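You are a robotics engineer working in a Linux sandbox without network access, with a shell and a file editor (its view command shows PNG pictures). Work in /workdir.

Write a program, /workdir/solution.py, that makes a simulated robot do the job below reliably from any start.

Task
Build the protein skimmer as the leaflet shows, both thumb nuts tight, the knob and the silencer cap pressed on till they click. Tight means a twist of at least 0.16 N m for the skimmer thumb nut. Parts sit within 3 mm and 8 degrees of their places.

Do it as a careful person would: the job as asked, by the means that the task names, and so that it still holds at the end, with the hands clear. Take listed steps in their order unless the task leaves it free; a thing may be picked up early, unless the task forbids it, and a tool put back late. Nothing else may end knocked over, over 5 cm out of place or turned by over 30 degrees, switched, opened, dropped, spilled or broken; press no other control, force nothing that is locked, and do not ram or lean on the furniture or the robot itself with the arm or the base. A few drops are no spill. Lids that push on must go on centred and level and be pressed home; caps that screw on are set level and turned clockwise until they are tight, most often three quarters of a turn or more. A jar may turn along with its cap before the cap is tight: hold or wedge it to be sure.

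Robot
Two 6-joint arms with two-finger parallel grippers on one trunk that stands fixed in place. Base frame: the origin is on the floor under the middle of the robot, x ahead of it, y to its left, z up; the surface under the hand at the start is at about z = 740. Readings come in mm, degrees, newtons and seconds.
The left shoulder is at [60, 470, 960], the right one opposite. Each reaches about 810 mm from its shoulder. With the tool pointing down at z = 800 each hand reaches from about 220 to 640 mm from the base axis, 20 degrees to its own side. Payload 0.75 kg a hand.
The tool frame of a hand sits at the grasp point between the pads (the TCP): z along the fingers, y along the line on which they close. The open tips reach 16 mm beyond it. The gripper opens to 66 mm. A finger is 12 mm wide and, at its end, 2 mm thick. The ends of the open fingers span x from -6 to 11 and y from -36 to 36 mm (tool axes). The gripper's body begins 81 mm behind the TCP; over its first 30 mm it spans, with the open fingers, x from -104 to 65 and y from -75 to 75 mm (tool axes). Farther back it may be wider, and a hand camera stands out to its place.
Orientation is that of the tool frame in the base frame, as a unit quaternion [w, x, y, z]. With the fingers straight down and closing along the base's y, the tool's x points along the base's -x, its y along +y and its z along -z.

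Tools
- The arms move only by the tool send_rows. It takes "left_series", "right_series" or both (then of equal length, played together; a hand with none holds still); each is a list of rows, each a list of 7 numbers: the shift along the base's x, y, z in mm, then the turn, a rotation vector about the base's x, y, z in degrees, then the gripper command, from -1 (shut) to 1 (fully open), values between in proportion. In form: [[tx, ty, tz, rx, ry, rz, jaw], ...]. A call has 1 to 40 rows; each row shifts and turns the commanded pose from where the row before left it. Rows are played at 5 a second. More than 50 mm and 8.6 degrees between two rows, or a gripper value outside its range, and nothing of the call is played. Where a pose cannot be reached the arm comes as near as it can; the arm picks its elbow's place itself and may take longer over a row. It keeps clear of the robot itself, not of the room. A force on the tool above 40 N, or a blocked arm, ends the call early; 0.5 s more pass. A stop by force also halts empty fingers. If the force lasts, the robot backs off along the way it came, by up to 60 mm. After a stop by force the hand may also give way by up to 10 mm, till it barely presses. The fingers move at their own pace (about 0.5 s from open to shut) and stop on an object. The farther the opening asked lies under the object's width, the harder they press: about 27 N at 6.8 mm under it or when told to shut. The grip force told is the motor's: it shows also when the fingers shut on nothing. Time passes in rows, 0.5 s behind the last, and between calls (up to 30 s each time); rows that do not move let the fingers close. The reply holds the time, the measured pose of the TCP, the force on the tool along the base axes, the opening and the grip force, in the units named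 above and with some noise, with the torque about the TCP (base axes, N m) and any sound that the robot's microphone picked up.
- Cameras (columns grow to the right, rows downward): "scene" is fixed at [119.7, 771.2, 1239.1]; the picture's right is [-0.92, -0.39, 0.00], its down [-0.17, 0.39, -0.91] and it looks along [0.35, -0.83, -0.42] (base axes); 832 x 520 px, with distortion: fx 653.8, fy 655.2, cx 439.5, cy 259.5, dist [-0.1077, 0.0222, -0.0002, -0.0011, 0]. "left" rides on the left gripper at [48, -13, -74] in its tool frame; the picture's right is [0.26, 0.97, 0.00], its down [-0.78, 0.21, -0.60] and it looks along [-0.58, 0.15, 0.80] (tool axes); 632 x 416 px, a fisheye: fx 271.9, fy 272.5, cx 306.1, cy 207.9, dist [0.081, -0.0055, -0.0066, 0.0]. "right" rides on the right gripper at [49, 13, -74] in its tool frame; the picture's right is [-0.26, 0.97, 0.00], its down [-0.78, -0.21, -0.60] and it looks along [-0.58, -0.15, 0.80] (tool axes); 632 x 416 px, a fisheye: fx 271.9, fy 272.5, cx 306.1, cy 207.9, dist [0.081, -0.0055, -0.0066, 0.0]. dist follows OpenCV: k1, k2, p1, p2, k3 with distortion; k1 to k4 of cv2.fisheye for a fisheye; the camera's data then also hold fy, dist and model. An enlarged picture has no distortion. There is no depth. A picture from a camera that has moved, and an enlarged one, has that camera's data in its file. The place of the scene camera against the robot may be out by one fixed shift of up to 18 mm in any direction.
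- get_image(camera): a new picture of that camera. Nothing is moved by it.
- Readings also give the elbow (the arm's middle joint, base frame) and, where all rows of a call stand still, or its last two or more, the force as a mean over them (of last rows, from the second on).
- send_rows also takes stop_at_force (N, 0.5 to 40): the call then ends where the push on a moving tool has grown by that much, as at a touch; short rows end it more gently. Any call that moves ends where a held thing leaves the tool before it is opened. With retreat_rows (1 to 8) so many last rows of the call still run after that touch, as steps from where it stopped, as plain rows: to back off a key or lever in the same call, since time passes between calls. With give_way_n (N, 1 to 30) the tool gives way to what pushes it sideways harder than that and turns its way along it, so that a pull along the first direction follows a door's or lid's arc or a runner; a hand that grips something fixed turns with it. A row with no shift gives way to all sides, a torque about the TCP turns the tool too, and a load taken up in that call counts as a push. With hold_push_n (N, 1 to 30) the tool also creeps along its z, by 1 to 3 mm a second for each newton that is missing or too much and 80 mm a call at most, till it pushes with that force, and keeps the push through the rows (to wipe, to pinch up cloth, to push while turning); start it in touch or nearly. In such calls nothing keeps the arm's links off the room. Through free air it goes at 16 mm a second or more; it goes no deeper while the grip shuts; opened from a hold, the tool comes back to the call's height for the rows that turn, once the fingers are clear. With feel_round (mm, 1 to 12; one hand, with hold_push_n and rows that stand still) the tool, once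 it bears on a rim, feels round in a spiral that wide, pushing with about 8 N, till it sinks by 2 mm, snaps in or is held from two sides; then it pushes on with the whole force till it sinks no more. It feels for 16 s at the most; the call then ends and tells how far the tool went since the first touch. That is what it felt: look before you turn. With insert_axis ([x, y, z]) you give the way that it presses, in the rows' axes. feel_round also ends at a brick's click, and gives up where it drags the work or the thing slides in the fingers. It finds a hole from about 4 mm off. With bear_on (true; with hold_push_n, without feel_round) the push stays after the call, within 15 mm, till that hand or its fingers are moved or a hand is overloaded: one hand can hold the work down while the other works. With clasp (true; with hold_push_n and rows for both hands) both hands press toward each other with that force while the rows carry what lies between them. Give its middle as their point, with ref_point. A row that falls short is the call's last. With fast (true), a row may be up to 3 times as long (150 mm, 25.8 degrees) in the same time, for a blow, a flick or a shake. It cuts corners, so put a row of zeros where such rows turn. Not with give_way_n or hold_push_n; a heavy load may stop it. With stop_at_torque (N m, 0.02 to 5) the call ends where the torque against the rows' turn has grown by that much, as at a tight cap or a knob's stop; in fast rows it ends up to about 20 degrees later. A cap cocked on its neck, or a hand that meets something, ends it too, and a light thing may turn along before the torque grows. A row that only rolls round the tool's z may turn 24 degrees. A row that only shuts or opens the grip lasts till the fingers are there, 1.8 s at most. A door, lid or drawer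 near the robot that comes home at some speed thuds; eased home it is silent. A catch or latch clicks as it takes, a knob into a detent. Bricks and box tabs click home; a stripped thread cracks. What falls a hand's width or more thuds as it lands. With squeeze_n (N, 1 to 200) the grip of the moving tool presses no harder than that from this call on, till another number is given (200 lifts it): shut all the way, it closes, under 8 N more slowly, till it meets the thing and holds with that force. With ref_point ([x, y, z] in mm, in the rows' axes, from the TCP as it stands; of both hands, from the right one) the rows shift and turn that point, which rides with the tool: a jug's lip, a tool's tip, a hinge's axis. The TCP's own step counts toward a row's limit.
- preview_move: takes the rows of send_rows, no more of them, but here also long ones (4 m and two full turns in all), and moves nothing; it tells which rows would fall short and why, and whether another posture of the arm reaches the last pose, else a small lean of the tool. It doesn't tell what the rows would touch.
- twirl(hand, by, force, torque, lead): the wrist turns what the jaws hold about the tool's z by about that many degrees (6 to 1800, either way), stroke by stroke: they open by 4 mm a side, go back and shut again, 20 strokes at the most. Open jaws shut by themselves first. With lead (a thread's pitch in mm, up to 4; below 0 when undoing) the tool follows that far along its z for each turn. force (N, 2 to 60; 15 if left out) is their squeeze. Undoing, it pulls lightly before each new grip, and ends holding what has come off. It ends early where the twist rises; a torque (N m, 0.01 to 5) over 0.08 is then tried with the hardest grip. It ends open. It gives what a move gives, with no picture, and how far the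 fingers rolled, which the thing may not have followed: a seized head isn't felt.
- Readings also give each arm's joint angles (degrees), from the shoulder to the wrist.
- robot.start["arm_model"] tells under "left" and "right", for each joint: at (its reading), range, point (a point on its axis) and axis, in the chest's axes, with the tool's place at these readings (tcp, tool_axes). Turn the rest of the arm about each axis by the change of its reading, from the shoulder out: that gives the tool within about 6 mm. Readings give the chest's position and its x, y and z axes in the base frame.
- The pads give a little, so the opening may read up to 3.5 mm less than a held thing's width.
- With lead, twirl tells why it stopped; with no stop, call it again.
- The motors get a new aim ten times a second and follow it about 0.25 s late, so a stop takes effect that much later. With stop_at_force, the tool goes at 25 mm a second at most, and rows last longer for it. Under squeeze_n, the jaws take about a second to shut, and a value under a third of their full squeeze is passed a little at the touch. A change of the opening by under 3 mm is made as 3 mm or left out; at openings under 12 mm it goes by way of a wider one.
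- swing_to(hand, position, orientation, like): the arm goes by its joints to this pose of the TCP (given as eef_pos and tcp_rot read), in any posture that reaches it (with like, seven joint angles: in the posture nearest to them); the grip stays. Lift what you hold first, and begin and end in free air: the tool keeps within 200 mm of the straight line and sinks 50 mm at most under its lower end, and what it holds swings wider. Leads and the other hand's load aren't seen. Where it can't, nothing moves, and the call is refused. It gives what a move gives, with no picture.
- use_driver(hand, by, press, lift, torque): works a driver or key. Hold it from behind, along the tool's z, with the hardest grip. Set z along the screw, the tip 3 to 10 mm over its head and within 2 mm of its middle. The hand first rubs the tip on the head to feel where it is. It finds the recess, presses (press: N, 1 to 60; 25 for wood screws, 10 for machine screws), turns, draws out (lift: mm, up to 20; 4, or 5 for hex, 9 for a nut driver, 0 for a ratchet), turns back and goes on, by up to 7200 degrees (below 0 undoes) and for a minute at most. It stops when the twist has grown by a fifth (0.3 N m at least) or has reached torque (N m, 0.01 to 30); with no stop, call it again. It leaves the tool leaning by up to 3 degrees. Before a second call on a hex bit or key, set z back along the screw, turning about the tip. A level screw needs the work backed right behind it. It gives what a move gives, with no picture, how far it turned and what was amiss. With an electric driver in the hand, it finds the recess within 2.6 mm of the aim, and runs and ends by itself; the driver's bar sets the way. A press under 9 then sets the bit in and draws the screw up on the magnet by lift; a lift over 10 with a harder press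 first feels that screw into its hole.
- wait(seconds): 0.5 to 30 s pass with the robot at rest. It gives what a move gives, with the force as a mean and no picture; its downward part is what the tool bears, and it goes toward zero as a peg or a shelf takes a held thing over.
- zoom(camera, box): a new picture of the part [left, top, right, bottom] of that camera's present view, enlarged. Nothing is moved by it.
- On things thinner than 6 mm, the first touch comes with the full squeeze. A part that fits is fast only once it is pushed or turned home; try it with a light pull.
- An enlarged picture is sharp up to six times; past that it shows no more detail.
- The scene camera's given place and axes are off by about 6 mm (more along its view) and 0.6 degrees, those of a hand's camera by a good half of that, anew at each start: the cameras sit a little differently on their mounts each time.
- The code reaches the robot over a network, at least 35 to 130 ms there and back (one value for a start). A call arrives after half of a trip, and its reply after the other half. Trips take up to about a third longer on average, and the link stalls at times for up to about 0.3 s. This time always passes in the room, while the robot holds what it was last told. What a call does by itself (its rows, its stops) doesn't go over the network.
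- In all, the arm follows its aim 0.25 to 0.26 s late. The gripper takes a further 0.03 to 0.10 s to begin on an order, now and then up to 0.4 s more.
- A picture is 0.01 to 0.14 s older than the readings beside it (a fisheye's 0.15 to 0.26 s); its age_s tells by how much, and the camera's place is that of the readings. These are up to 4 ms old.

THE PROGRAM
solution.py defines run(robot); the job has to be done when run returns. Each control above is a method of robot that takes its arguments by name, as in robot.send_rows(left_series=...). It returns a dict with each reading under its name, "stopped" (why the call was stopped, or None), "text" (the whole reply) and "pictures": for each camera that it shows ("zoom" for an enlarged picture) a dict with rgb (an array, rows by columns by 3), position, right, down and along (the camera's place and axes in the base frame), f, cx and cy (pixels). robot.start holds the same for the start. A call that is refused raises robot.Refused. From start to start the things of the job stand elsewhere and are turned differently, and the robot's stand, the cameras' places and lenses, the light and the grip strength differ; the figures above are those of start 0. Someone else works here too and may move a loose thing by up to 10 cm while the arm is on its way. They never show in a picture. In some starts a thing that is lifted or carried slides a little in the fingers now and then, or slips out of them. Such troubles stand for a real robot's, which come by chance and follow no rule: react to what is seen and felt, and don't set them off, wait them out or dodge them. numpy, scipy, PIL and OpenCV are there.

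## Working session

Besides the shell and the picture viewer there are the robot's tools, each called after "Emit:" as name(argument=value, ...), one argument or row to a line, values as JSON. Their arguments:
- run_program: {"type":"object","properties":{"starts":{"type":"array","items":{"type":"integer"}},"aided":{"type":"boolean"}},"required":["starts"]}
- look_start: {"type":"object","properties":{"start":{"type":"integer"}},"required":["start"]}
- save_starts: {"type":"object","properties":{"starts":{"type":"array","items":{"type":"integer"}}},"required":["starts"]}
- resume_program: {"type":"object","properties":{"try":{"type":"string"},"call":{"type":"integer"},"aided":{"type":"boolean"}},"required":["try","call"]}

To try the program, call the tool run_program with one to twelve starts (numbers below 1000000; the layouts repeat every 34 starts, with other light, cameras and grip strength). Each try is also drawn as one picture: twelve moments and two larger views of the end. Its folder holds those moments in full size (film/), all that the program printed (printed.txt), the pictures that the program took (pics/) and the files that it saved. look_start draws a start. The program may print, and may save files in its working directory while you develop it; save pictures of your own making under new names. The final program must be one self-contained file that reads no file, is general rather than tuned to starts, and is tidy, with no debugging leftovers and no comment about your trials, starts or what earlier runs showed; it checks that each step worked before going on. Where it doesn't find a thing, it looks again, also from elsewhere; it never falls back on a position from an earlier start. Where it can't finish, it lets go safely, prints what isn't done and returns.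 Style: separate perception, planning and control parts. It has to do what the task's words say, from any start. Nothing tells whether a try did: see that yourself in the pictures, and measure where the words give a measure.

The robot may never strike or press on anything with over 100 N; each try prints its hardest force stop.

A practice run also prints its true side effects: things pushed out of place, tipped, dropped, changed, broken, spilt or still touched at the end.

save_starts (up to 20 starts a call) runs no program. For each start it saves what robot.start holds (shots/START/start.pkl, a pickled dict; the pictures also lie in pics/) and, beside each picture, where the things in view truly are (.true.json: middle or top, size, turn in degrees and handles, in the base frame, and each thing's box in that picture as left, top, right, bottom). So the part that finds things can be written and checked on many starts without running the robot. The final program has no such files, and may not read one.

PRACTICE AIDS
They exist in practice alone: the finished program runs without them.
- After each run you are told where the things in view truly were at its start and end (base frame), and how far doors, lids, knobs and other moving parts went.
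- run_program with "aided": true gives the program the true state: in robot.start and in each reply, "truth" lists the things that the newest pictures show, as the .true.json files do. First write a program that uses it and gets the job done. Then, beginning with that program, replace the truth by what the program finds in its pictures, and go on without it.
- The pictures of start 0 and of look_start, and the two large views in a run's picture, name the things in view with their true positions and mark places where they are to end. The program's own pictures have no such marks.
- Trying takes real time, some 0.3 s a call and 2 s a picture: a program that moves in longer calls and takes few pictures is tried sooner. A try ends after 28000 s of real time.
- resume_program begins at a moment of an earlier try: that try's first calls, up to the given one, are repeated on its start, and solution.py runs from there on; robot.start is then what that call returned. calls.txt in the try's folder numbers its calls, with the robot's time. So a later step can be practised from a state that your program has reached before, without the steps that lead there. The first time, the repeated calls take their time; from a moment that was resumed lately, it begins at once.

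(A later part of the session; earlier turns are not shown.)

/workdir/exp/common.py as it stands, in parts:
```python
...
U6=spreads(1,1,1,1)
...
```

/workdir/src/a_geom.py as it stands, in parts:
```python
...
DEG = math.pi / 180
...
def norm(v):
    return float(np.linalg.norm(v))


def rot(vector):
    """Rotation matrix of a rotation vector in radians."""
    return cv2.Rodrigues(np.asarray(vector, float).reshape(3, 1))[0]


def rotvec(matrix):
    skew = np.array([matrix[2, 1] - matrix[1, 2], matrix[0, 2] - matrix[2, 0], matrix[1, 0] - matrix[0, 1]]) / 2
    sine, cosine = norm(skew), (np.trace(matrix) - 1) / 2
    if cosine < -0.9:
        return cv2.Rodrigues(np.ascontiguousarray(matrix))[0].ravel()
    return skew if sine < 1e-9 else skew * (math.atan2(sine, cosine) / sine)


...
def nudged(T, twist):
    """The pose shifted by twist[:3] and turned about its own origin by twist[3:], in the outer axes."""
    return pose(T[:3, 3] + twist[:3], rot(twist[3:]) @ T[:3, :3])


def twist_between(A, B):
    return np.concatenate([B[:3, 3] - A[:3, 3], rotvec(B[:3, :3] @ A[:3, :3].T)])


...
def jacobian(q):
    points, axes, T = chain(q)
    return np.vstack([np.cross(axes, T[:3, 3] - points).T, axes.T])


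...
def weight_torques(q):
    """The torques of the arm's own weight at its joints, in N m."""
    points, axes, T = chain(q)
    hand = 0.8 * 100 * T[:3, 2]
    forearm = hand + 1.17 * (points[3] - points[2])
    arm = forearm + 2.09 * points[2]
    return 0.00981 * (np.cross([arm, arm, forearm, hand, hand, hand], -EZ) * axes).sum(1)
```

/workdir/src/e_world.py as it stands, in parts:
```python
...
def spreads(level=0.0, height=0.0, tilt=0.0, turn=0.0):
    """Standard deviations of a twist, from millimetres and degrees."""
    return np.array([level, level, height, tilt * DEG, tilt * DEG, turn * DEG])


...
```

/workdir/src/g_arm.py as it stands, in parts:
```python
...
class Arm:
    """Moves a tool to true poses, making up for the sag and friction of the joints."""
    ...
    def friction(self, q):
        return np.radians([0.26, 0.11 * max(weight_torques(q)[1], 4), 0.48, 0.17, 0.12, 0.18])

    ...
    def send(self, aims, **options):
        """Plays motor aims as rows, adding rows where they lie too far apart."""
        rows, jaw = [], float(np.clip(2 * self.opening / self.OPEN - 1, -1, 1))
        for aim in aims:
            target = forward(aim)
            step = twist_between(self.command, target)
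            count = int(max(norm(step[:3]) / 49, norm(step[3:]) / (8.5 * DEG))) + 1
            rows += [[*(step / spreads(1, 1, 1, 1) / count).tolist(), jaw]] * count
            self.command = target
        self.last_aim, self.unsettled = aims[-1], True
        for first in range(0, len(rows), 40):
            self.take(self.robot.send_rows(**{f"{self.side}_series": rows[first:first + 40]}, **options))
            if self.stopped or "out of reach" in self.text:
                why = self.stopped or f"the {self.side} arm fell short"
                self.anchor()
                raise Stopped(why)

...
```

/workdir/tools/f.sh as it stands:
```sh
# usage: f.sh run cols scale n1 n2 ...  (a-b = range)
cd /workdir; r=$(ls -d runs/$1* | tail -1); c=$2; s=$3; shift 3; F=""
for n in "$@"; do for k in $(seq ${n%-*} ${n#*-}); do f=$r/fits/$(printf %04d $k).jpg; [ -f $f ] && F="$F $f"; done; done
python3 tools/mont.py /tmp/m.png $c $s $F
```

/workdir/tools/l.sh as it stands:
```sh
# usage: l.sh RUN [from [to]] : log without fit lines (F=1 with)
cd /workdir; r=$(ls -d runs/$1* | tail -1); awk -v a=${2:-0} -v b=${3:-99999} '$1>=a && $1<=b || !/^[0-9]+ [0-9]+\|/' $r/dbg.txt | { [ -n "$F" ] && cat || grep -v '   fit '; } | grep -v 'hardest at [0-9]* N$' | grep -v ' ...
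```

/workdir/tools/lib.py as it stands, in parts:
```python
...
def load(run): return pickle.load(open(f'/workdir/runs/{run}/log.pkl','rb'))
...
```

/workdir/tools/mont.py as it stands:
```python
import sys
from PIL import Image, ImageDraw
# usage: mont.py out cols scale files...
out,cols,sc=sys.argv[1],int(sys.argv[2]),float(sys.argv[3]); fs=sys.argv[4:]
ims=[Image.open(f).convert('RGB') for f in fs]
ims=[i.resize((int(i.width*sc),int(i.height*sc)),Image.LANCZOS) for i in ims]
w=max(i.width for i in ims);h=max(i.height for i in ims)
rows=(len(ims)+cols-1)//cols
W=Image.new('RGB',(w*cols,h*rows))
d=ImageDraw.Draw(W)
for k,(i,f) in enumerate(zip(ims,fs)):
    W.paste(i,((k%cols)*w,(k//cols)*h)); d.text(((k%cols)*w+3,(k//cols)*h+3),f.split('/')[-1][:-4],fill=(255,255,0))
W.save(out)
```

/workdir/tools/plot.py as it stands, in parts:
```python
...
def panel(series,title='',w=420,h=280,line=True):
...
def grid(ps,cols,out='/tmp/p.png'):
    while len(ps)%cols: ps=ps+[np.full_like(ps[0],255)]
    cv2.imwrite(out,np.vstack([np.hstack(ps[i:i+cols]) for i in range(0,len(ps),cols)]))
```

```bash
cd /workdir; cat tools/mv.py; cat tools/plot.py | head -20; python3 tools/mv.py 027_start0 right 470 535 | grep -v wait | cut -c1-150;  python3 tools/mv.py 027_start0 right 557 566
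```

```text
import sys; sys.path.insert(0,'/workdir/tools')
from lib import *
run=sorted(glob.glob('/workdir/runs/%s*'%sys.argv[1]))[-1].split('/')[-1]; side=sys.argv[2]; a,b=map(int,sys.argv[3:5])
for e in load(run):
    if a<=e['n']<=b and side+'_eef_pos' in e['rep'] and e['call']!='zoom':
        r=e['rep']; p=np.array(r[side+'_eef_pos']); q=np.delete(r[side+'_joint angles'],2)
        print(e['n'],e['call'][:4],e.get('rows',' '),p,'F',np.round(r[side+'_force']),'w',r[side+'_grip_width'], *(['miss',(forward(e['got'])-forward(e['want']))[:3,3].round(1),'err',((e['got']-e['want'])/DEG)[:5],'got-aim',((e['got']-e['aim'])/DEG)[[1,2,4]]] if e.get('side')==side else ['q',q]))
import numpy as np, cv2
COL=[(200,0,0),(0,130,0),(0,0,220),(0,140,200),(160,0,160),(100,100,0),(0,0,0),(120,120,120)]
def panel(series,title='',w=420,h=280,line=True):
    im=np.full((h,w,3),255,np.uint8)
    X=np.concatenate([np.asarray(s[0],float) for s in series]);Y=np.concatenate([np.asarray(s[1],float) for s in series])
    x0,x1,y0,y1=X.min(),X.max()+1e-9,Y.min(),Y.max()+1e-9
    f=lambda x,y:(int(45+(x-x0)/(x1-x0)*(w-55)),int(h-22-(y-y0)/(y1-y0)*(h-42)))
    def ticks(a,b):
        s=10**np.floor(np.log10((b-a)/3)); s*= 5 if (b-a)/s>20 else 2 if (b-a)/s>8 else 1
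        return np.arange(np.ceil(a/s),np.floor(b/s)+1)*s
    for t in ticks(x0,x1): cv2.line(im,f(t,y0),f(t,y1),(225,225,225)); cv2.putText(im,'%g'%t,(f(t,y0)[0]-10,h-6),0,.38,(0,0,0))
    for t in ticks(y0,y1): cv2.line(im,f(x0,t),f(x1,t),(225,225,225)); cv2.putText(im,'%g'%round(t,6),(2,f(x0,t)[1]+4),0,.38,(0,0,0))
    for k,s in enumerate(series):
        P=[f(x,y) for x,y in zip(s[0],s[1])]
        for p in P: cv2.circle(im,p,2,COL[k%8],-1)
        if line: cv2.polylines(im,[np.array(P)],False,COL[k%8],1,16)
    cv2.putText(im,title,(50,13),0,.45,(0,0,0)); return im
def grid(ps,cols,out='/tmp/p.png'):
    while len(ps)%cols: ps=ps+[np.full_like(ps[0],255)]
    cv2.imwrite(out,np.vstack([np.hstack(ps[i:i+cols]) for i in range(0,len(ps),cols)]))
470 send   [320.7   5.9 910.9] F [ 8. 14. -0.] w 37.1 q [ 59.9  40.8  56.4   3.9  81.8 154.8]
471 send 2 [319.7   5.5 910.9] F [-3. -5. -3.] w 37.1 miss [-1.  -0.4 -0. ] err [ 0.02 -0.05  0.1   0.14  0.14] got-aim [1.24 0.78 0.03]
476 send   [319.8   5.7 909.8] F [-2. -3. -1.] w 37.1 q [  60.3   40.8   56.6    2.9   81.6 -148.6]
477 send 43 [319.3   5.9 909. ] F [-1. -1. -2.] w 37.1 miss [ 1.6 -1.2  0.2] err [-0.2  -0.22  0.37 -0.02 -0.29] got-aim [ 1.13  0.97 -0.34]
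478 send 1 [319.1   6.6 909.7] F [ -7. -12.  -2.] w 37.1 miss [ 1.3 -0.4  1.1] err [-0.12 -0.03 -0.16 -0.03  0.12] got-aim [ 0.41  0.93 -0.05]
479 send 1 [318.    6.9 906.7] F [2. 4. 3.] w 37.1 miss [ 0.1 -0.1 -1.9] err [-0.12  0.02  0.34  0.29 -0.4 ] got-aim [ 0.53  0.43 -0.3 ]
480 send 1 [318.9   6.3 910.1] F [-1. -0. -4.] w 37.1 miss [ 1.1 -0.7  1.5] err [-0.13 -0.02 -0.26 -0.02  0.34] got-aim [1.94 0.89 0.07]
481 send 1 [318.2   5.5 904.4] F [4. 8. 1.] w 37.1 miss [ 0.4 -1.4 -4.1] err [-0.11 -0.03  0.85  0.01 -0.71] got-aim [ 0.61  0.96 -0.63]
482 send 1 [318.4   6.4 910.1] F [ -6. -11.  -2.] w 37.1 miss [ 0.6 -0.5  1.5] err [-0.04 -0.04 -0.23 -0.12  0.33] got-aim [ 0.5   1.19 -0.09]
483 send 1 [318.6   7.3 907.2] F [4. 5. 3.] w 37.1 miss [ 0.7  0.3 -1.4] err [-0.04 -0.02  0.3  -0.03 -0.52] got-aim [ 0.45  0.68 -0.6 ]
484 send   [318.    6.6 906.8] F [-2. -4.  1.] w 23.8 q [  60.4   41.    56.9    3.2   81.3 -156.1]
485 send 40 [319.9   5.4 906.1] F [ 4.  4. -5.] w 23.6 miss [-0.8  0.1 -0.7] err [-0.05  0.01  0.13  0.36 -0.05] got-aim [ 2.06  0.43 -0.29]
486 send   [319.5   5.4 907.1] F [ 7. 12. -1.] w 36.7 q [ 60.1  41.   56.8   3.5  81.5 155.3]
487 send 2 [318.7   5.2 906.9] F [-1. -0. -2.] w 36.7 miss [-0.8 -0.2 -0.2] err [-0.01 -0.08  0.19  0.22 -0.03] got-aim [ 1.28  1.12 -0.39]
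492 send   [319.6   3.4 906.3] F [ 0. -0. -2.] w 36.7 q [  60.1   40.8   57.3    3.    81.4 -141.2]
493 send 44 [319.7   3.9 906.6] F [ 1.  4. -2.] w 36.7 miss [ 2.8 -3.1 -1.4] err [-0.39 -0.18  0.61 -0.09 -0.28] got-aim [ 1.22  1.34 -0.46]
494 send 1 [319.9   5.4 908.7] F [ -6. -12.  -0.] w 36.7 miss [ 2.9 -1.6  0.9] err [-0.36 -0.15  0.11  0.01 -0.08] got-aim [ 0.31  1.33 -0.38]
495 send 1 [319.6   5.4 909.3] F [ -7. -14.  -2.] w 36.7 miss [ 2.7 -1.6  1.5] err [-0.32 -0.07 -0.15 -0.02  0.24] got-aim [ 0.36  1.08 -0.07]
496 send 1 [318.1   6.3 907.3] F [1. 1. 4.] w 36.7 miss [ 1.2 -0.7 -0.5] err [-0.14 -0.08  0.24  0.01 -0.26] got-aim [ 0.34  0.47 -0.25]
497 send 1 [317.9   6.3 908.1] F [ -6. -12.  -2.] w 36.7 miss [ 0.9 -0.7  0.3] err [-0.13 -0.05  0.03  0.01  0.04] got-aim [ 0.36  1.27 -0.26]
498 send 1 [318.7   7.4 908.2] F [ 1. -1.  1.] w 36.7 miss [1.8 0.4 0.4] err [-0.11 -0.06  0.04 -0.1  -0.38] got-aim [ 0.36  1.22 -0.43]
499 send 1 [318.5   7.6 908.1] F [1. 0. 0.] w 36.7 miss [1.6 0.6 0.3] err [-0.1  -0.05  0.03 -0.04 -0.39] got-aim [ 0.35  1.25 -0.78]
500 send 1 [316.7   7.  908.1] F [-4. -7. -0.] w 36.7 miss [-0.2 -0.   0.3] err [-0.09 -0.05  0.03  0.3   0.02] got-aim [ 0.36  1.23 -0.47]
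501 send   [317.1   6.7 908.1] F [ 0. -2.  2.] w 23.8 q [  60.4   40.9   56.8    3.4   81.5 -156.2]
502 send 40 [318.8   5.6 907.4] F [10. 17. -0.] w 23.8 miss [-1.   0.1 -0.7] err [-0.02 -0.15  0.42  0.33 -0.33] got-aim [ 1.85  0.54 -0.55]
503 send   [318.    3.9 907.4] F [ 4.  4. -3.] w 36.7 q [ 60.1  40.9  56.9   3.6  82.  155.3]
504 send 2 [317.4   4.1 905.6] F [4. 8. 0.] w 36.7 miss [-0.6  0.2 -1.8] err [ 0.01 -0.03  0.41  0.16 -0.46] got-aim [ 1.28  1.16 -0.81]
509 send   [320.9   6.9 910.6] F [-0. -1. -1.] w 36.7 q [  60.2   40.8   56.4    3.    81.3 -141.4]
510 send 44 [320.5   6.9 909.5] F [1. 1. 1.] w 36.7 miss [ 4.3 -0.2  2.5] err [-0.35 -0.06 -0.37 -0.15 -0.1 ] got-aim [ 1.32  0.28 -0.27]
511 send 1 [318.6   5.8 906.7] F [2. 1. 4.] w 36.7 miss [ 2.3 -1.2 -0.3] err [-0.32 -0.03  0.12  0.11 -0.13] got-aim [ 0.42  0.28 -0.43]
512 send 1 [318.1   6.6 906.1] F [ -6. -10.  -1.] w 36.7 miss [ 1.8 -0.5 -0.9] err [-0.19 -0.02  0.2  -0.01 -0.37] got-aim [ 0.51  1.35 -0.69]
513 send 1 [318.1   8.  909.7] F [-3. -6. -0.] w 36.7 miss [1.8 0.9 2.7] err [-0.13  0.06 -0.62  0.03  0.24] got-aim [ 0.79  0.58 -0.17]
514 send 1 [318.2   7.8 909.6] F [ 5. 10. -1.] w 36.7 miss [1.9 0.8 2.6] err [-0.13  0.06 -0.6  -0.03  0.25] got-aim [ 2.35 -0.59  0.15]
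515 send 1 [317.3   6.9 906.5] F [ 8. 14. -0.] w 36.7 miss [ 1.  -0.1 -0.5] err [-0.11 -0.01  0.12  0.02 -0.24] got-aim [ 2.3  -0.08 -0.26]
516 send   [316.9   7.  906.6] F [ 6. 10. -1.] w 23.0 q [  60.5   40.9   57.2    3.3   81.  -156.2]
517 send 40 [318.8   6.4 905.4] F [ 7. 11.  0.] w 23.0 miss [-0.5  0.3 -1.2] err [-0.09  0.27 -0.25  0.42  0.23] got-aim [ 2.36 -0.56  0.16]
518 send   [318.8   6.3 905.5] F [ 7. 11.  1.] w 37.1 q [ 60.1  41.3  56.7   3.8  81.5 155.1]
519 send 2 [318.    5.4 905.5] F [-5. -9. -2.] w 37.1 miss [-0.8 -0.8  0. ] err [ 0.01  0.02 -0.03  0.05  0.35] got-aim [1.41 0.29 0.15]
524 send   [319.9   3.3 902.5] F [-2. -3. -4.] w 37.1 q [  60.1   41.2   57.4    3.    81.2 -141.7]
525 send 44 [319.9   4.9 902.9] F [-1.  0. -1.] w 37.1 miss [ 3.8 -2.7 -3.3] err [-0.5   0.13  0.4   0.04 -0.36] got-aim [ 1.57  0.79 -0.45]
526 send 1 [320.8   5.9 906.9] F [ 0.  0. -4.] w 37.1 miss [ 4.6 -1.7  0.8] err [-0.51  0.11 -0.36 -0.01  0.19] got-aim [ 2.45  0.56 -0.03]
527 send 1 [320.1   6.6 908.5] F [ 7. 12. -0.] w 37.1 miss [ 3.9 -1.   2.3] err [-0.46 -0.14 -0.19  0.12 -0.02] got-aim [ 2.22 -0.33  0.05]
528 send 1 [318.5   6.3 903.7] F [1. 1. 4.] w 37.1 miss [ 2.4 -1.3 -2.4] err [-0.24  0.07  0.33 -0.12 -0.43] got-aim [ 0.55  0.15 -0.58]
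529 send 1 [317.9   6.9 906.5] F [ 2.  4. -3.] w 37.1 miss [ 1.8 -0.6  0.4] err [-0.25 -0.01 -0.04  0.16 -0.02] got-aim [ 2.33  0.84 -0.32]
530 send 1 [317.8   6.4 904.6] F [3. 4. 2.] w 37.1 miss [ 1.7 -1.2 -1.5] err [-0.23  0.01  0.28  0.04 -0.28] got-aim [ 0.97  0.22 -0.53]
531 send 1 [318.4   7.3 908.5] F [-2. -5. -4.] w 37.1 miss [ 2.3 -0.2  2.4] err [-0.22 -0.01 -0.44  0.    0.28] got-aim [ 1.85  0.53 -0.08]
532 send 1 [317.7   7.9 907. ] F [3. 3. 2.] w 37.1 miss [1.6 0.3 0.9] err [-0.13 -0.   -0.16  0.01 -0.1 ] got-aim [ 1.07 -0.28 -0.13]
533 send 1 [317.2   6.9 905.9] F [3. 4. 1.] w 37.1 miss [ 1.1 -0.7 -0.2] err [-0.14  0.    0.04  0.03 -0.02] got-aim [ 1.33 -0.12 -0.3 ]
534 send   [316.3   6.7 904.6] F [ 6. 11.  5.] w 23.8 q [  60.6   40.9   57.4    3.2   80.9 -156.2]
535 send 40 [318.9   5.8 903.7] F [ 8. 13.  1.] w 23.8 miss [-0.5  0.1 -0.9] err [-0.09  0.15 -0.09  0.41  0.11] got-aim [ 2.27 -0.37  0.07]
558 send 37 [319.6   6.6 944.1] F [3. 7. 3.] w 36.7 miss [ 3.3 -1.7  7. ] err [-0.44 -1.17  0.79  0.15 -0.74] got-aim [ 0.83  0.84 -0.64]
559 send 18 [319.4   6.  943.5] F [2. 5. 2.] w 36.7 q [  60.2   39.3   53.     3.3   85.9 -156.4]
560 send 4 [321.    4.2 943.5] F [ -6. -14.  -3.] w 36.7 miss [ 3.4 -2.6 -0.5] err [-0.41 -0.28  0.59 -0.11 -0.42] got-aim [ 0.33  1.59 -0.55]
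561 send 6 [318.9   6.2 937.9] F [-6. -9. -1.] w 44.9 miss [ 2.6 -2.  -0.6] err [-0.39 -0.26  0.59  0.13 -0.44] got-aim [ 0.36  1.57 -0.55]
562 wait   [319.7   6.9 938.2] F [-2. -4.  1.] w 44.9 q [  60.2   40.2   52.4    3.3   86.3 -156.5]
564 send 3 [320.6   4.9 918.8] F [-0. -2.  2.] w 36.7 miss [ 3.8 -3.2 -1.9] err [-0.55 -0.39  1.06  0.11 -0.86] got-aim [ 0.12  1.11 -0.75]
565 send 1 [321.2   6.  918.4] F [0. 1. 0.] w 36.7 miss [ 4.4 -2.  -2.3] err [-0.53 -0.06  0.56  0.07 -0.73] got-aim [ 0.44  1.58 -0.86]
566 send 2 [322.4   5.9 917.1] F [4. 7. 0.] w 36.7 miss [ 1.2 -0.1 -1.3] err [-0.18  0.02  0.22  0.18 -0.41] got-aim [ 1.45  0.76 -0.42]
```

```bash
cd /workdir/tools; cat > drift.py <<'E'
from lib import *
def data(run,side):
    out=[]
    for e in load(run):
        if e.get('side')==side and e['rows']>=4 and not e['kw'].get('stop_at_torque'):
            q=e['got']; r=q-e['aim']-np.radians([0, 0.17, 0.16, 1.0, 0.5, 0])*weight_torques(q)+Arm.friction(None,q)*np.tanh(e['d']/(.02*DEG))
            out.append(np.r_[e['n'],jacobian(q)@r/U6,r/DEG,q/DEG,e['d']/DEG])
    return np.array(out)
if __name__=='__main__':
    ps=[]
    for run in sys.argv[1:]:
        for side in('left','right'):
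            D=data(run,side); c=lambda v,m:np.clip(v,-m,m)
            ps+=[panel([(D[:,0],c(D[:,k],9)) for k in(1,2,3)],run+side+' xyz',600,240,False),panel([(D[:,0],c(D[:,k],1.5)) for k in(4,5,6)],'rot',500,240,False),panel([(D[:,15],c(D[:,k],2)) for k in(7,8,9)],'joint err vs elbow',500,240,False)]
    grid(ps,3)
E
python3 drift.py 027_start0 027_start5
```

```text
(no output)
```

View /tmp/p.png

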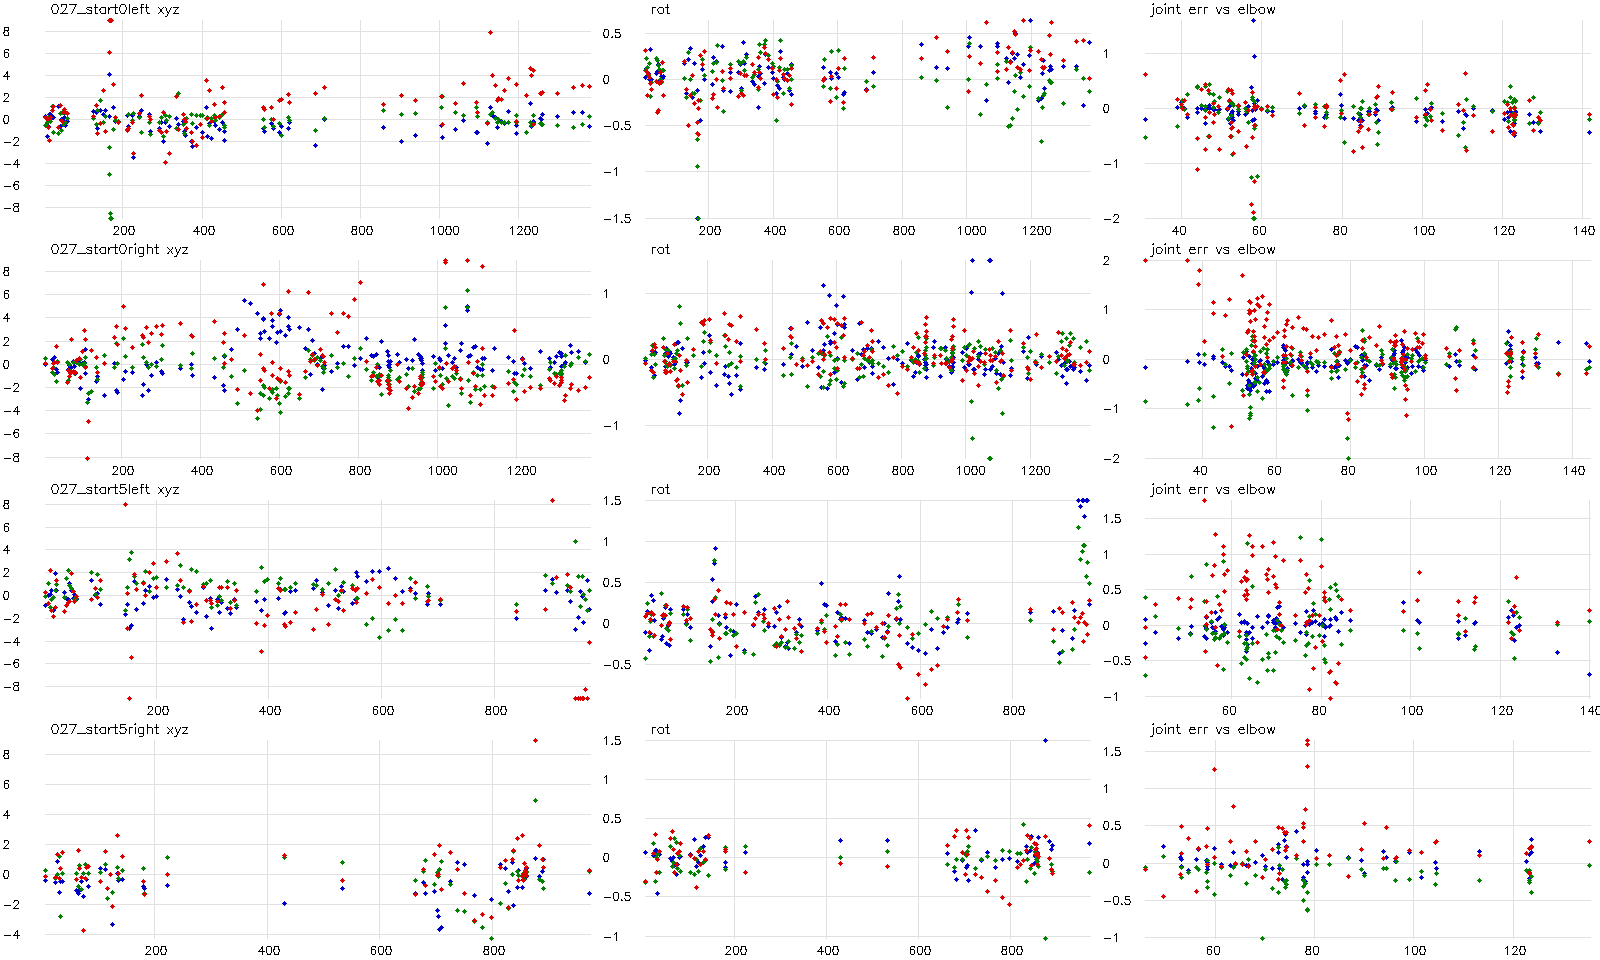

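```bash
cd /workdir/tools; sed -n '480p' ../runs/027_start0/calls.txt | cut -c1-300; cat > drift2.py <<'E'
from drift import *
for run,side in(('027_start0','right'),('027_start0','left'),('027_start5','right')):
    D=data(run,side); L=load(run); ok=np.abs(D[:,1:4]).max(1)<7
    for dig in (0,1,2):
        acc=np.zeros(3); A={}
        for e in L:
            if e['call']=='swing_to' and e['kw']['hand']==side: acc=np.zeros(3)
            if side+'_series' in e['kw']: R=np.array(e['kw'][side+'_series'])[:,:3]; acc=acc+(R.round(dig)-R).sum(0)
            A[e['n']]=acc
        X=np.array([A[int(n)] for n in D[:,0]]); print(run,side,dig,X.std(0),[round(np.corrcoef(X[ok,k],D[ok,k+1])[0,1],2) for k in range(3)])
    print([e['n'] for e in L if e['call']=='swing_to' and e['kw']['hand']==side])
L=load('027_start0')
# does the idle arm move while the other works?
for n in (467,480,500,520,540): print(n,L[n]['rep'].get('left_eef_pos'),L[n+1]['rep'].get('left_eef_pos'))
E
python3 drift2.py
```

```text
480 641.1 s send_rows
027_start0 right 0 [ 7.15  4.24 13.82] [np.float64(0.21), np.float64(0.26), np.float64(0.32)]
027_start0 right 1 [1.45 1.24 1.62] [np.float64(0.83), np.float64(0.73), np.float64(0.51)]
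027_start0 right 2 [0.13 0.13 0.11] [np.float64(0.35), np.float64(-0.3), np.float64(0.36)]
[2, 657, 813]
027_start0 left 0 [5.27 4.44 3.99] [np.float64(-0.1), np.float64(0.06), np.float64(0.36)]
027_start0 left 1 [0.52 0.45 0.53] [np.float64(0.52), np.float64(0.12), np.float64(0.58)]
027_start0 left 2 [0.03 0.02 0.07] [np.float64(0.17), np.float64(0.02), np.float64(0.46)]
[1, 173]
027_start5 right 0 [3.85 5.4  4.82] [np.float64(-0.25), np.float64(0.06), np.float64(-0.05)]
027_start5 right 1 [0.9  0.93 0.83] [np.float64(0.65), np.float64(0.71), np.float64(0.52)]
027_start5 right 2 [0.06 0.13 0.08] [np.float64(-0.48), np.float64(-0.64), np.float64(-0.39)]
[2, 808]
467 [205.9, 206.6, 982.9] [205.8, 206.6, 982.9]
480 [205.0, 207.0, 982.0] [204.9, 207.0, 982.0]
500 [204.5, 206.8, 982.1] [204.5, 206.8, 982.1]
520 [204.4, 206.8, 982.2] None
540 None None
```

```bash
cd /workdir/tools; cat > drift3.py <<'E'
from drift import *
for run,side in(('027_start0','right'),('027_start0','left'),('027_start5','right'),('027_start5','left')):
    D=data(run,side); L=load(run); ok=(np.abs(D[:,1:4]).max(1)<7)&(np.abs(D[:,4:7]).max(1)<1.2); o=[]
    for q in (.05,.1,.2,.0573):
        acc=np.zeros(3); A={}; R0=R1=np.eye(3)
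        for e in L:
            if e['call']=='swing_to' and e['kw']['hand']==side: acc=np.zeros(3); R0=R1=np.eye(3)
            if side+'_series' in e['kw']:
                R=np.array(e['kw'][side+'_series']); Q=(R/q).round()*q; acc=acc+(Q-R)[:,:3].sum(0)
                for a,b in zip(R,Q): R0=rot(a[3:6]*DEG)@R0; R1=rot(b[3:6]*DEG)@R1
            A[e['n']]=np.r_[acc,rotvec(R1@R0.T)/DEG]
        X=np.array([A[int(n)] for n in D[:,0]]); o.append((D[ok,1:7]-X[ok]).std(0))
    print(run,side,D[ok,1:7].std(0),*o,sep='\n  ')
L=load('027_start0'); 
print([(round(33*(e['kw']['right_series'][-1][6]+1),1),e['rep']['right_grip_width']) for e,p in zip(L[3:],L[2:]) if 'right_series' in e['kw'] and 'right_series' in p['kw'] and e['kw']['right_series'][-1][6]!=p['kw']['right_series'][-1][6] and e['kw']['right_series'][-1][6]>-1][-22:])
E
python3 drift3.py
```

```text
027_start0
  right
  [1.59 1.23 2.22 0.27 0.19 0.27]
  [1.89 1.34 2.39 0.39 0.38 0.54]
  [0.91 0.88 1.94 0.94 1.35 1.54]
  [3.38 4.01 3.51 3.89 1.5  2.3 ]
  [2.2  1.09 2.43 0.43 0.42 0.91]
027_start0
  left
  [0.88 0.73 1.79 0.19 0.22 0.23]
  [0.99 0.73 1.84 0.32 0.38 0.29]
  [0.75 0.81 1.55 0.52 0.55 0.48]
  [1.65 1.07 3.02 1.56 1.69 0.78]
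  [0.88 0.78 1.56 0.34 0.4  0.37]
027_start5
  right
  [1.06 1.17 1.33 0.15 0.14 0.21]
  [1.26 1.27 1.42 0.25 0.21 0.44]
  [0.84 0.82 1.14 0.88 0.68 0.42]
  [3.1  0.92 1.46 1.45 1.81 1.93]
  [1.2  1.13 1.31 0.21 0.27 0.83]
027_start5
  left
  [1.1  1.27 1.62 0.23 0.2  0.23]
  [1.1  0.98 1.66 0.57 0.33 0.76]
  [1.   0.97 1.63 0.51 0.42 2.06]
  [2.83 1.59 2.88 2.1  1.12 1.64]
  [1.08 1.05 1.82 0.39 0.51 1.01]
[(37.1, 37.1), (37.1, 37.1), (45.0, 45.1), (37.1, 36.7), (37.1, 37.6), (37.1, 37.1), (37.1, 36.7), (37.1, 37.6), (37.1, 37.1), (37.1, 36.7), (22.0, 21.4), (28.0, 28.1), (49.0, 49.0), (40.3, 40.6), (15.4, 17.2), (34.4, 34.2), (46.2, 46.2), (66.0, 66.0), (40.0, 39.6), (66.0, 66.0), (30.0, 29.6), (17.3, 17.2)]
```

```bash
cd /workdir; python3 - <<'E'
p='src/g_arm.py'; s=open(p).read()
a=s.index("            step = twist_between(self.command, target)"); b=s.index("        self.last_aim, self.unsettled = aims[-1]")
s=s[:a]+'''            step = twist_between(self.command, target)
            for left in range(int(max(norm(step[:3]) / 49, norm(step[3:]) / (8.5 * DEG))) + 1, 0, -1):
                row = twist_between(self.command, target) / left / spreads(1, 1, 1, 1)
                row = [*row[:3].round(1).tolist(), *row[3:].round(2).tolist()]
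                self.command = nudged(self.command, row * spreads(1, 1, 1, 1))
                rows.append([*row, jaw])
'''+s[b:]
s=s.replace('"""Plays motor aims as rows, adding rows where they lie too far apart."""','"""Plays motor aims as rows, rounded as the robot rounds them, adding rows where aims lie too far apart."""')
open(p,'w').write(s)
E
F=1 sh tools/l.sh 027_start0 836 856; F=1 sh tools/l.sh 027_start0 1120 1145;  sh tools/l.sh 027_start5 345 520 | grep -v aligned
```

```text
836 1291| fit right cone plate q0.93 n322 [ 0.8 0.2 0.1 0. -0.1 -0.1]
836 1291| fit right base q0.62 n137 [-0.4 0.2 -0. -0. 0.1 0.2]
836 1291| fit right second nut q0.64 n326 [ 0.4 -0.2 0.9 -0. -0. -0.5]
836 1291| CHECKPOINT 7 air pipe
836 1291| pick air pipe right lean 20 cost 0.7
839 1300| fit right air pipe q0.77 n431 [ 1.7 -0.4 -0.6 -0.1 -0.1 0.3]
842 1303| at [-0.2 -0.48 -0.73 -0.18 0.09 0.08]
843 1304| width 8.7
846 1308| fit right air pipe q0.83 n450 [-0.9 -1.2 -0.5 0.1 0.4 -0.4]
847 1312| TROUBLE the left arm finds no free way back
855 1321| fit right cone plate q0.86 n171 [ 0.4 -0.7 -0.7 -0. 0. -0.2]
856 1321| fit right air pipe q0.94 n450 [ 0.5 -0.2 -0.4 -0. -0.2 0.2]
1120 1620| fit right cone plate q0.79 n387 [-0. 0. -0.3 0.1 -0. 0. ]
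1120 1620| fit right silencer q0.83 n365 [-0.2 0.3 -0. -0. 0. 0. ]
1120 1620| fit right foam q0.77 n228 [ 1.1 -1.6 -0.7 0.2 -0.1 0. ]
1120 1620| FITTED foam [-0.38 -0.57 0.18] tilt 0.5 False
1120 1620| CHECKPOINT 12 silencer cap
1120 1620| pick silencer cap left lean 35 cost 2.0
1123 1629| fit left silencer cap q0.63 n450 [-0.4 1.2 -1.6 0. 0.1 0. ]
1128 1634| at [-0.65 -0.01 0.75 0.06 0.07 0.16]
1129 1635| width 35.5
1132 1638| fit left silencer cap q0.29 n450 [ 1.7 -2.2 0.5 0.7 1. 0. ]
1132 1638| TROUBLE the silencer cap is not seen in the fingers
1140 1648| fit right cone plate q0.81 n285 [-0.2 0. -0.5 -0. 0. -0.1]
1141 1648| fit left silencer cap q0.33 n450 [ 1.7 -2.1 0.7 0.9 0.2 -0.2]
1145 1656| fit right cone plate q0.81 n303 [-0.1 -0.4 -0.3 -0. -0. -0.1]
1145 1656| fit right silencer q0.83 n450 [ 0.1 0.9 -0.7 0. -0.1 -0. ]
1145 1656| fit right silencer cap q0.39 n273 [-0.1 -2.8 0.9 -0.5 -0.9 -2.5]
347 434| measured [-2.58 0.75 59.85] tilt 0.1 F [ 1.7 -2.4 2.5]
349 438| landed [-1.09 1.11 42.99] [ 1.6 -3.2 2.1]
353 439| measured [-2.41 0.8 42.01] tilt 0.5 F [ 2.6 -3.8 2.6]
358 445| landed [-1.83 0.77 43.25] [-1.5 1.4 1.2]
362 446| measured [-3.32 0.39 42.67] tilt 0.4 F [-1.3 3.4 1.1]
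366 451| landed [-1.14 -0.36 43.48] [ 1.9 -3. 2.8]
370 452| measured [-2.62 -0.76 43.17] tilt 0.3 F [ 0.7 -1.7 2.1]
372 456| landed [-0.99 -1.45 43.85] [ 7.5 -13.9 -1.4]
376 456| measured [-2.51 -2.03 44.01] tilt 0.0 F [ 7.3 -12.7 -0.5]
378 460| landed [-0.4 -2.23 44.39] [ 2. -3. 2.7]
382 461| measured [-1.86 -2.18 44.22] tilt 0.1 F [ 1.9 -3.2 2. ]
386 466| landed [-1.16 0.23 41.32] [-4.4 7.7 -0.3]
390 468| measured [-2.35 -0.34 41.11] tilt 0.5 F [-2.7 7.8 -0.1]
392 472| landed [ 0.31 -1.12 43.67] [0.2 0. 1.9]
396 472| measured [-1.24 -1.25 42.99] tilt 0.4 F [-0.5 1.1 1.4]
397 475| sink 0.0 [-1.07 0.28 17.19] [ 8.1 -15.5 -0.5]
398 476| sink 0.0 [-1.41 0.48 6.19] [-1.1 1.8 2.2]
399 478| sink 0.0 [-0.77 -0.63 -1.34] [-0.4 -2.3 2. ]
403 478| measured [-2.33 -0.23 17.72] tilt 0.3 F [ 0.2 -2.4 2.7]
405 482| landed [ 0.28 -0.2 3.38] [ 0.2 -2.8 2.8]
409 483| measured [-1.04 -0.44 3.04] tilt 0.3 F [ 0.3 -2.1 2.4]
410 485| sink 0.0 [-0.08 0.26 1.04] [-6.5 9.9 2.6]
411 486| sink 0.0 [ 0.84 -0.43 0.95] [ 1. -3.5 4.8]
412 488| sink 5.0 [ 0.7 -0.19 0.73] [-2.8 5.4 5.2]
413 489| sink 10.0 [ 0.81 -0.34 0.63] [ 4.8 -6.1 15.3]
420 494| FITTED body tube [ 0.08 -0.29 0.23] tilt 0.1 False
420 494| CHECKPOINT 4 cone plate
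420 494| pick cone plate left lean 10 cost 0.1
425 503| at [-0.39 0.16 0.57 0.07 0.06 0.02]
426 504| width 34.4
435 515| measured [-0.54 -3.31 27.28] tilt 0.2 F [ 0.7 -1.1 1.3]
439 520| landed [-0.73 0.24 13.49] [ 1.2 -2.8 2.8]
443 521| measured [-0.46 -1.72 12.61] tilt 0.2 F [ 1.5 -1.9 3.4]
447 527| landed [-0.59 -0.24 13.4 ] [ 1.3 -2.1 3.1]
451 528| measured [-0.71 -2.1 13.46] tilt 0.1 F [ 1.9 -1.7 1.5]
454 532| landed [-0.54 -0.19 12.32] [ 1.9 -1.5 2.6]
458 533| measured [-0.51 -1.64 11.63] tilt 0.5 F [ 1.1 -1.4 2.2]
463 539| landed [ 1.74 0.2 14.87] [ 0. -1.5 2. ]
464 540| pushed 1 [ 1.64 0.2 13.97] [ 3.2 -6.6 1.5]
468 542| measured [ 1.27 -1.52 14.04] tilt 0.1 F [ 3.9 -5.3 0.6]
471 546| landed [ 0.95 0.6 15.11] [ 7.5 -14.1 -1.3]
472 547| pushed 1 [ 0.77 -0.22 10.77] [ 0.2 -2.2 1.2]
476 548| measured [ 0.67 -1.88 10.24] tilt 0.3 F [ 1. -1.2 1.5]
479 552| landed [ 1.08 -0.1 14.5 ] [ 2.4 -2.6 3.2]
483 553| measured [ 0.34 -1.93 14.29] tilt 0.4 F [ 1.8 -2.9 2.5]
485 557| landed [ 0.89 0. 16.25] [ 1.3 -1.7 3.9]
486 558| pushed 1 [-0.09 -0.04 12.25] [0. 1.8 0.4]
490 559| measured [-0.65 -2.01 11.99] tilt 0.7 F [-0.4 2.7 0. ]
494 565| landed [ 1.01 -1.84 17.39] [ 1.7 -3.9 8.3]
495 566| pushed 1 [ 1.81 -1.56 17.19] [ 2.1 -4.4 9.6]
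496 567| pushed 6 [ 1.74 -1.52 17.24] [ 4.8 -8.2 12. ]
500 568| measured [ 0.98 -3.17 17.59] tilt 0.4 F [ 5.2 -8.2 11.2]
505 574| landed [-0.3 -0.63 14.94] [-1. 1.2 1.2]
506 575| pushed 1 [-0.51 0.06 12.12] [-3.4 5.2 -0.3]
510 576| measured [-0.45 -1.07 12.07] tilt 0.1 F [-4.8 5.1 -0.2]
511 579| sink 0.0 [0.01 0.52 5.21] [ 0.4 -1.4 1.5]
512 580| sink 0.0 [-0.26 0.37 0.45] [ 5.1 -5.6 8.3]
513 581| sink 0.0 [-0.29 0.34 0.55] [-2.7 4.1 1.4]
514 582| sink 5.0 [-0.23 0.28 0.43] [-1.1 0.7 7.5]
515 584| sink 10.0 [-0.29 0.25 0.45] [ 0.8 0.5 11.8]
```

```bash
cd /workdir; F=1 sh tools/l.sh 027_start5 0 40 | grep -v guess;  F=1 sh tools/l.sh 027_start5 420 451; sh tools/f.sh 027_start5 4 0.7 429-443; cp /tmp/m.png /tmp/m1.png; sh tools/f.sh 027_start0 4 0.7 1123-1132 1141-1146
```

```text
5 6| fit left fingers q0.90 n396 [ 1.4 3.6 -5.1 0.2 -0.2 0. ]
8 9| fit right fingers q0.95 n333 [-0.6 -0.8 1.8 0.1 -0.2 -0.1]
11 13| fit left base q0.34 n450 [-2.8 -0.7 1.2 -0.6 -6. 0.2]
11 13| fit left base q0.63 n450 [ 3.2 -1.2 -2.8 0.1 0.5 0.4]
11 13| fit left base q0.28 n450 [-1.9 29.5 2.4 -0.3 -5.8 0.1]
11 13| fit left base q0.63 n450 [ 4.4 28.9 -2.1 0.2 0.8 0.5]
14 18| fit left base q0.60 n450 [-0.9 2.1 1.1 0.3 0.1 0.1]
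17 23| fit left base q0.56 n450 [ 2.8 2. 0.7 -0. -0.1 0.1]
20 30| fit left base q0.62 n450 [-1.6 -0. 0.5 -0. 0.2 0. ]
23 34| fit left base q0.63 n450 [-0. -0.1 0.1 0. -0.1 -0. ]
24 37| offsets [ 0.1 -0.17 0.08 0.91 -0.76 -2.69]
27 42| fit right base q0.63 n450 [ 3.2 -21.3 -5.4 -1.7 0. -3.3]
30 46| fit right base q0.56 n450 [-1.2 3.1 0.3 0.3 -0.1 0.1]
33 53| fit right base q0.63 n450 [ 1.9 -0.6 2.4 0.1 -0.2 -0.2]
36 58| fit right base q0.64 n450 [-0.5 -2.3 0.3 -0.3 0.2 -0.1]
37 61| offsets [-0.31 -0.07 -0.2 1.65 -0.52 -3.54]
420 494| fit left base q0.54 n450 [-0.9 -0.5 0.8 -0. -0. 0.1]
420 494| fit left body tube q0.66 n450 [-0.7 0.7 -0.6 -0.2 -0.2 0.8]
420 494| FITTED body tube [ 0.08 -0.29 0.23] tilt 0.1 False
420 494| CHECKPOINT 4 cone plate
420 494| pick cone plate left lean 10 cost 0.1
423 501| fit left cone plate q0.87 n450 [ 0. -1.9 -0.1 -0.1 0.1 -0.2]
425 503| at [-0.39 0.16 0.57 0.07 0.06 0.02]
426 504| width 34.4
429 507| fit left cone plate q0.88 n450 [ 0.5 0.1 -0.1 -0.1 0. -0.1]
433 515| fit right base q0.50 n450 [ 0. 0.5 -0.1 0. -0. -0. ]
434 515| fit right cone plate q0.86 n450 [-1. 0.5 -0.8 -0. -0. -0. ]
435 515| fit left base q0.71 n40 [-1. -0.3 -0. -0. 0.1 0.2]
435 515| fit left cone plate q0.87 n450 [ 0.1 1.4 -0.3 0. 0. -0.1]
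435 515| measured [-0.54 -3.31 27.28] tilt 0.2 F [ 0.7 -1.1 1.3]
438 519| aligned [0. 0.] [-0.64 0.99 19.91]
439 520| landed [-0.73 0.24 13.49] [ 1.2 -2.8 2.8]
441 521| fit right base q0.51 n450 [ 0.3 0.4 -0.2 -0. 0. -0.1]
442 521| fit right cone plate q0.86 n450 [-0.9 0.8 -0.8 -0.1 -0. 0. ]
443 521| fit left base q0.84 n47 [-0.6 -0.2 -0. -0. 0. 0.2]
443 521| fit left cone plate q0.87 n450 [ 0. 0.9 0.2 0.1 -0.1 -0.1]
443 521| measured [-0.46 -1.72 12.61] tilt 0.2 F [ 1.5 -1.9 3.4]
446 525| aligned [ 0.87 -0.12] [ 1.48 0.8 20.74]
447 527| landed [-0.59 -0.24 13.4 ] [ 1.3 -2.1 3.1]
449 528| fit right base q0.51 n450 [ 0.2 0.5 -0.1 0. 0. -0. ]
450 528| fit right cone plate q0.86 n450 [-0.7 0.9 -0.2 -0.1 -0. 0. ]
451 528| fit left base q0.82 n46 [-0.6 -0.2 -0. -0. 0.1 0.2]
451 528| fit left cone plate q0.87 n450 [ 0.1 0.7 -0. 0.1 -0.1 -0.1]
451 528| measured [-0.71 -2.1 13.46] tilt 0.1 F [ 1.9 -1.7 1.5]
```

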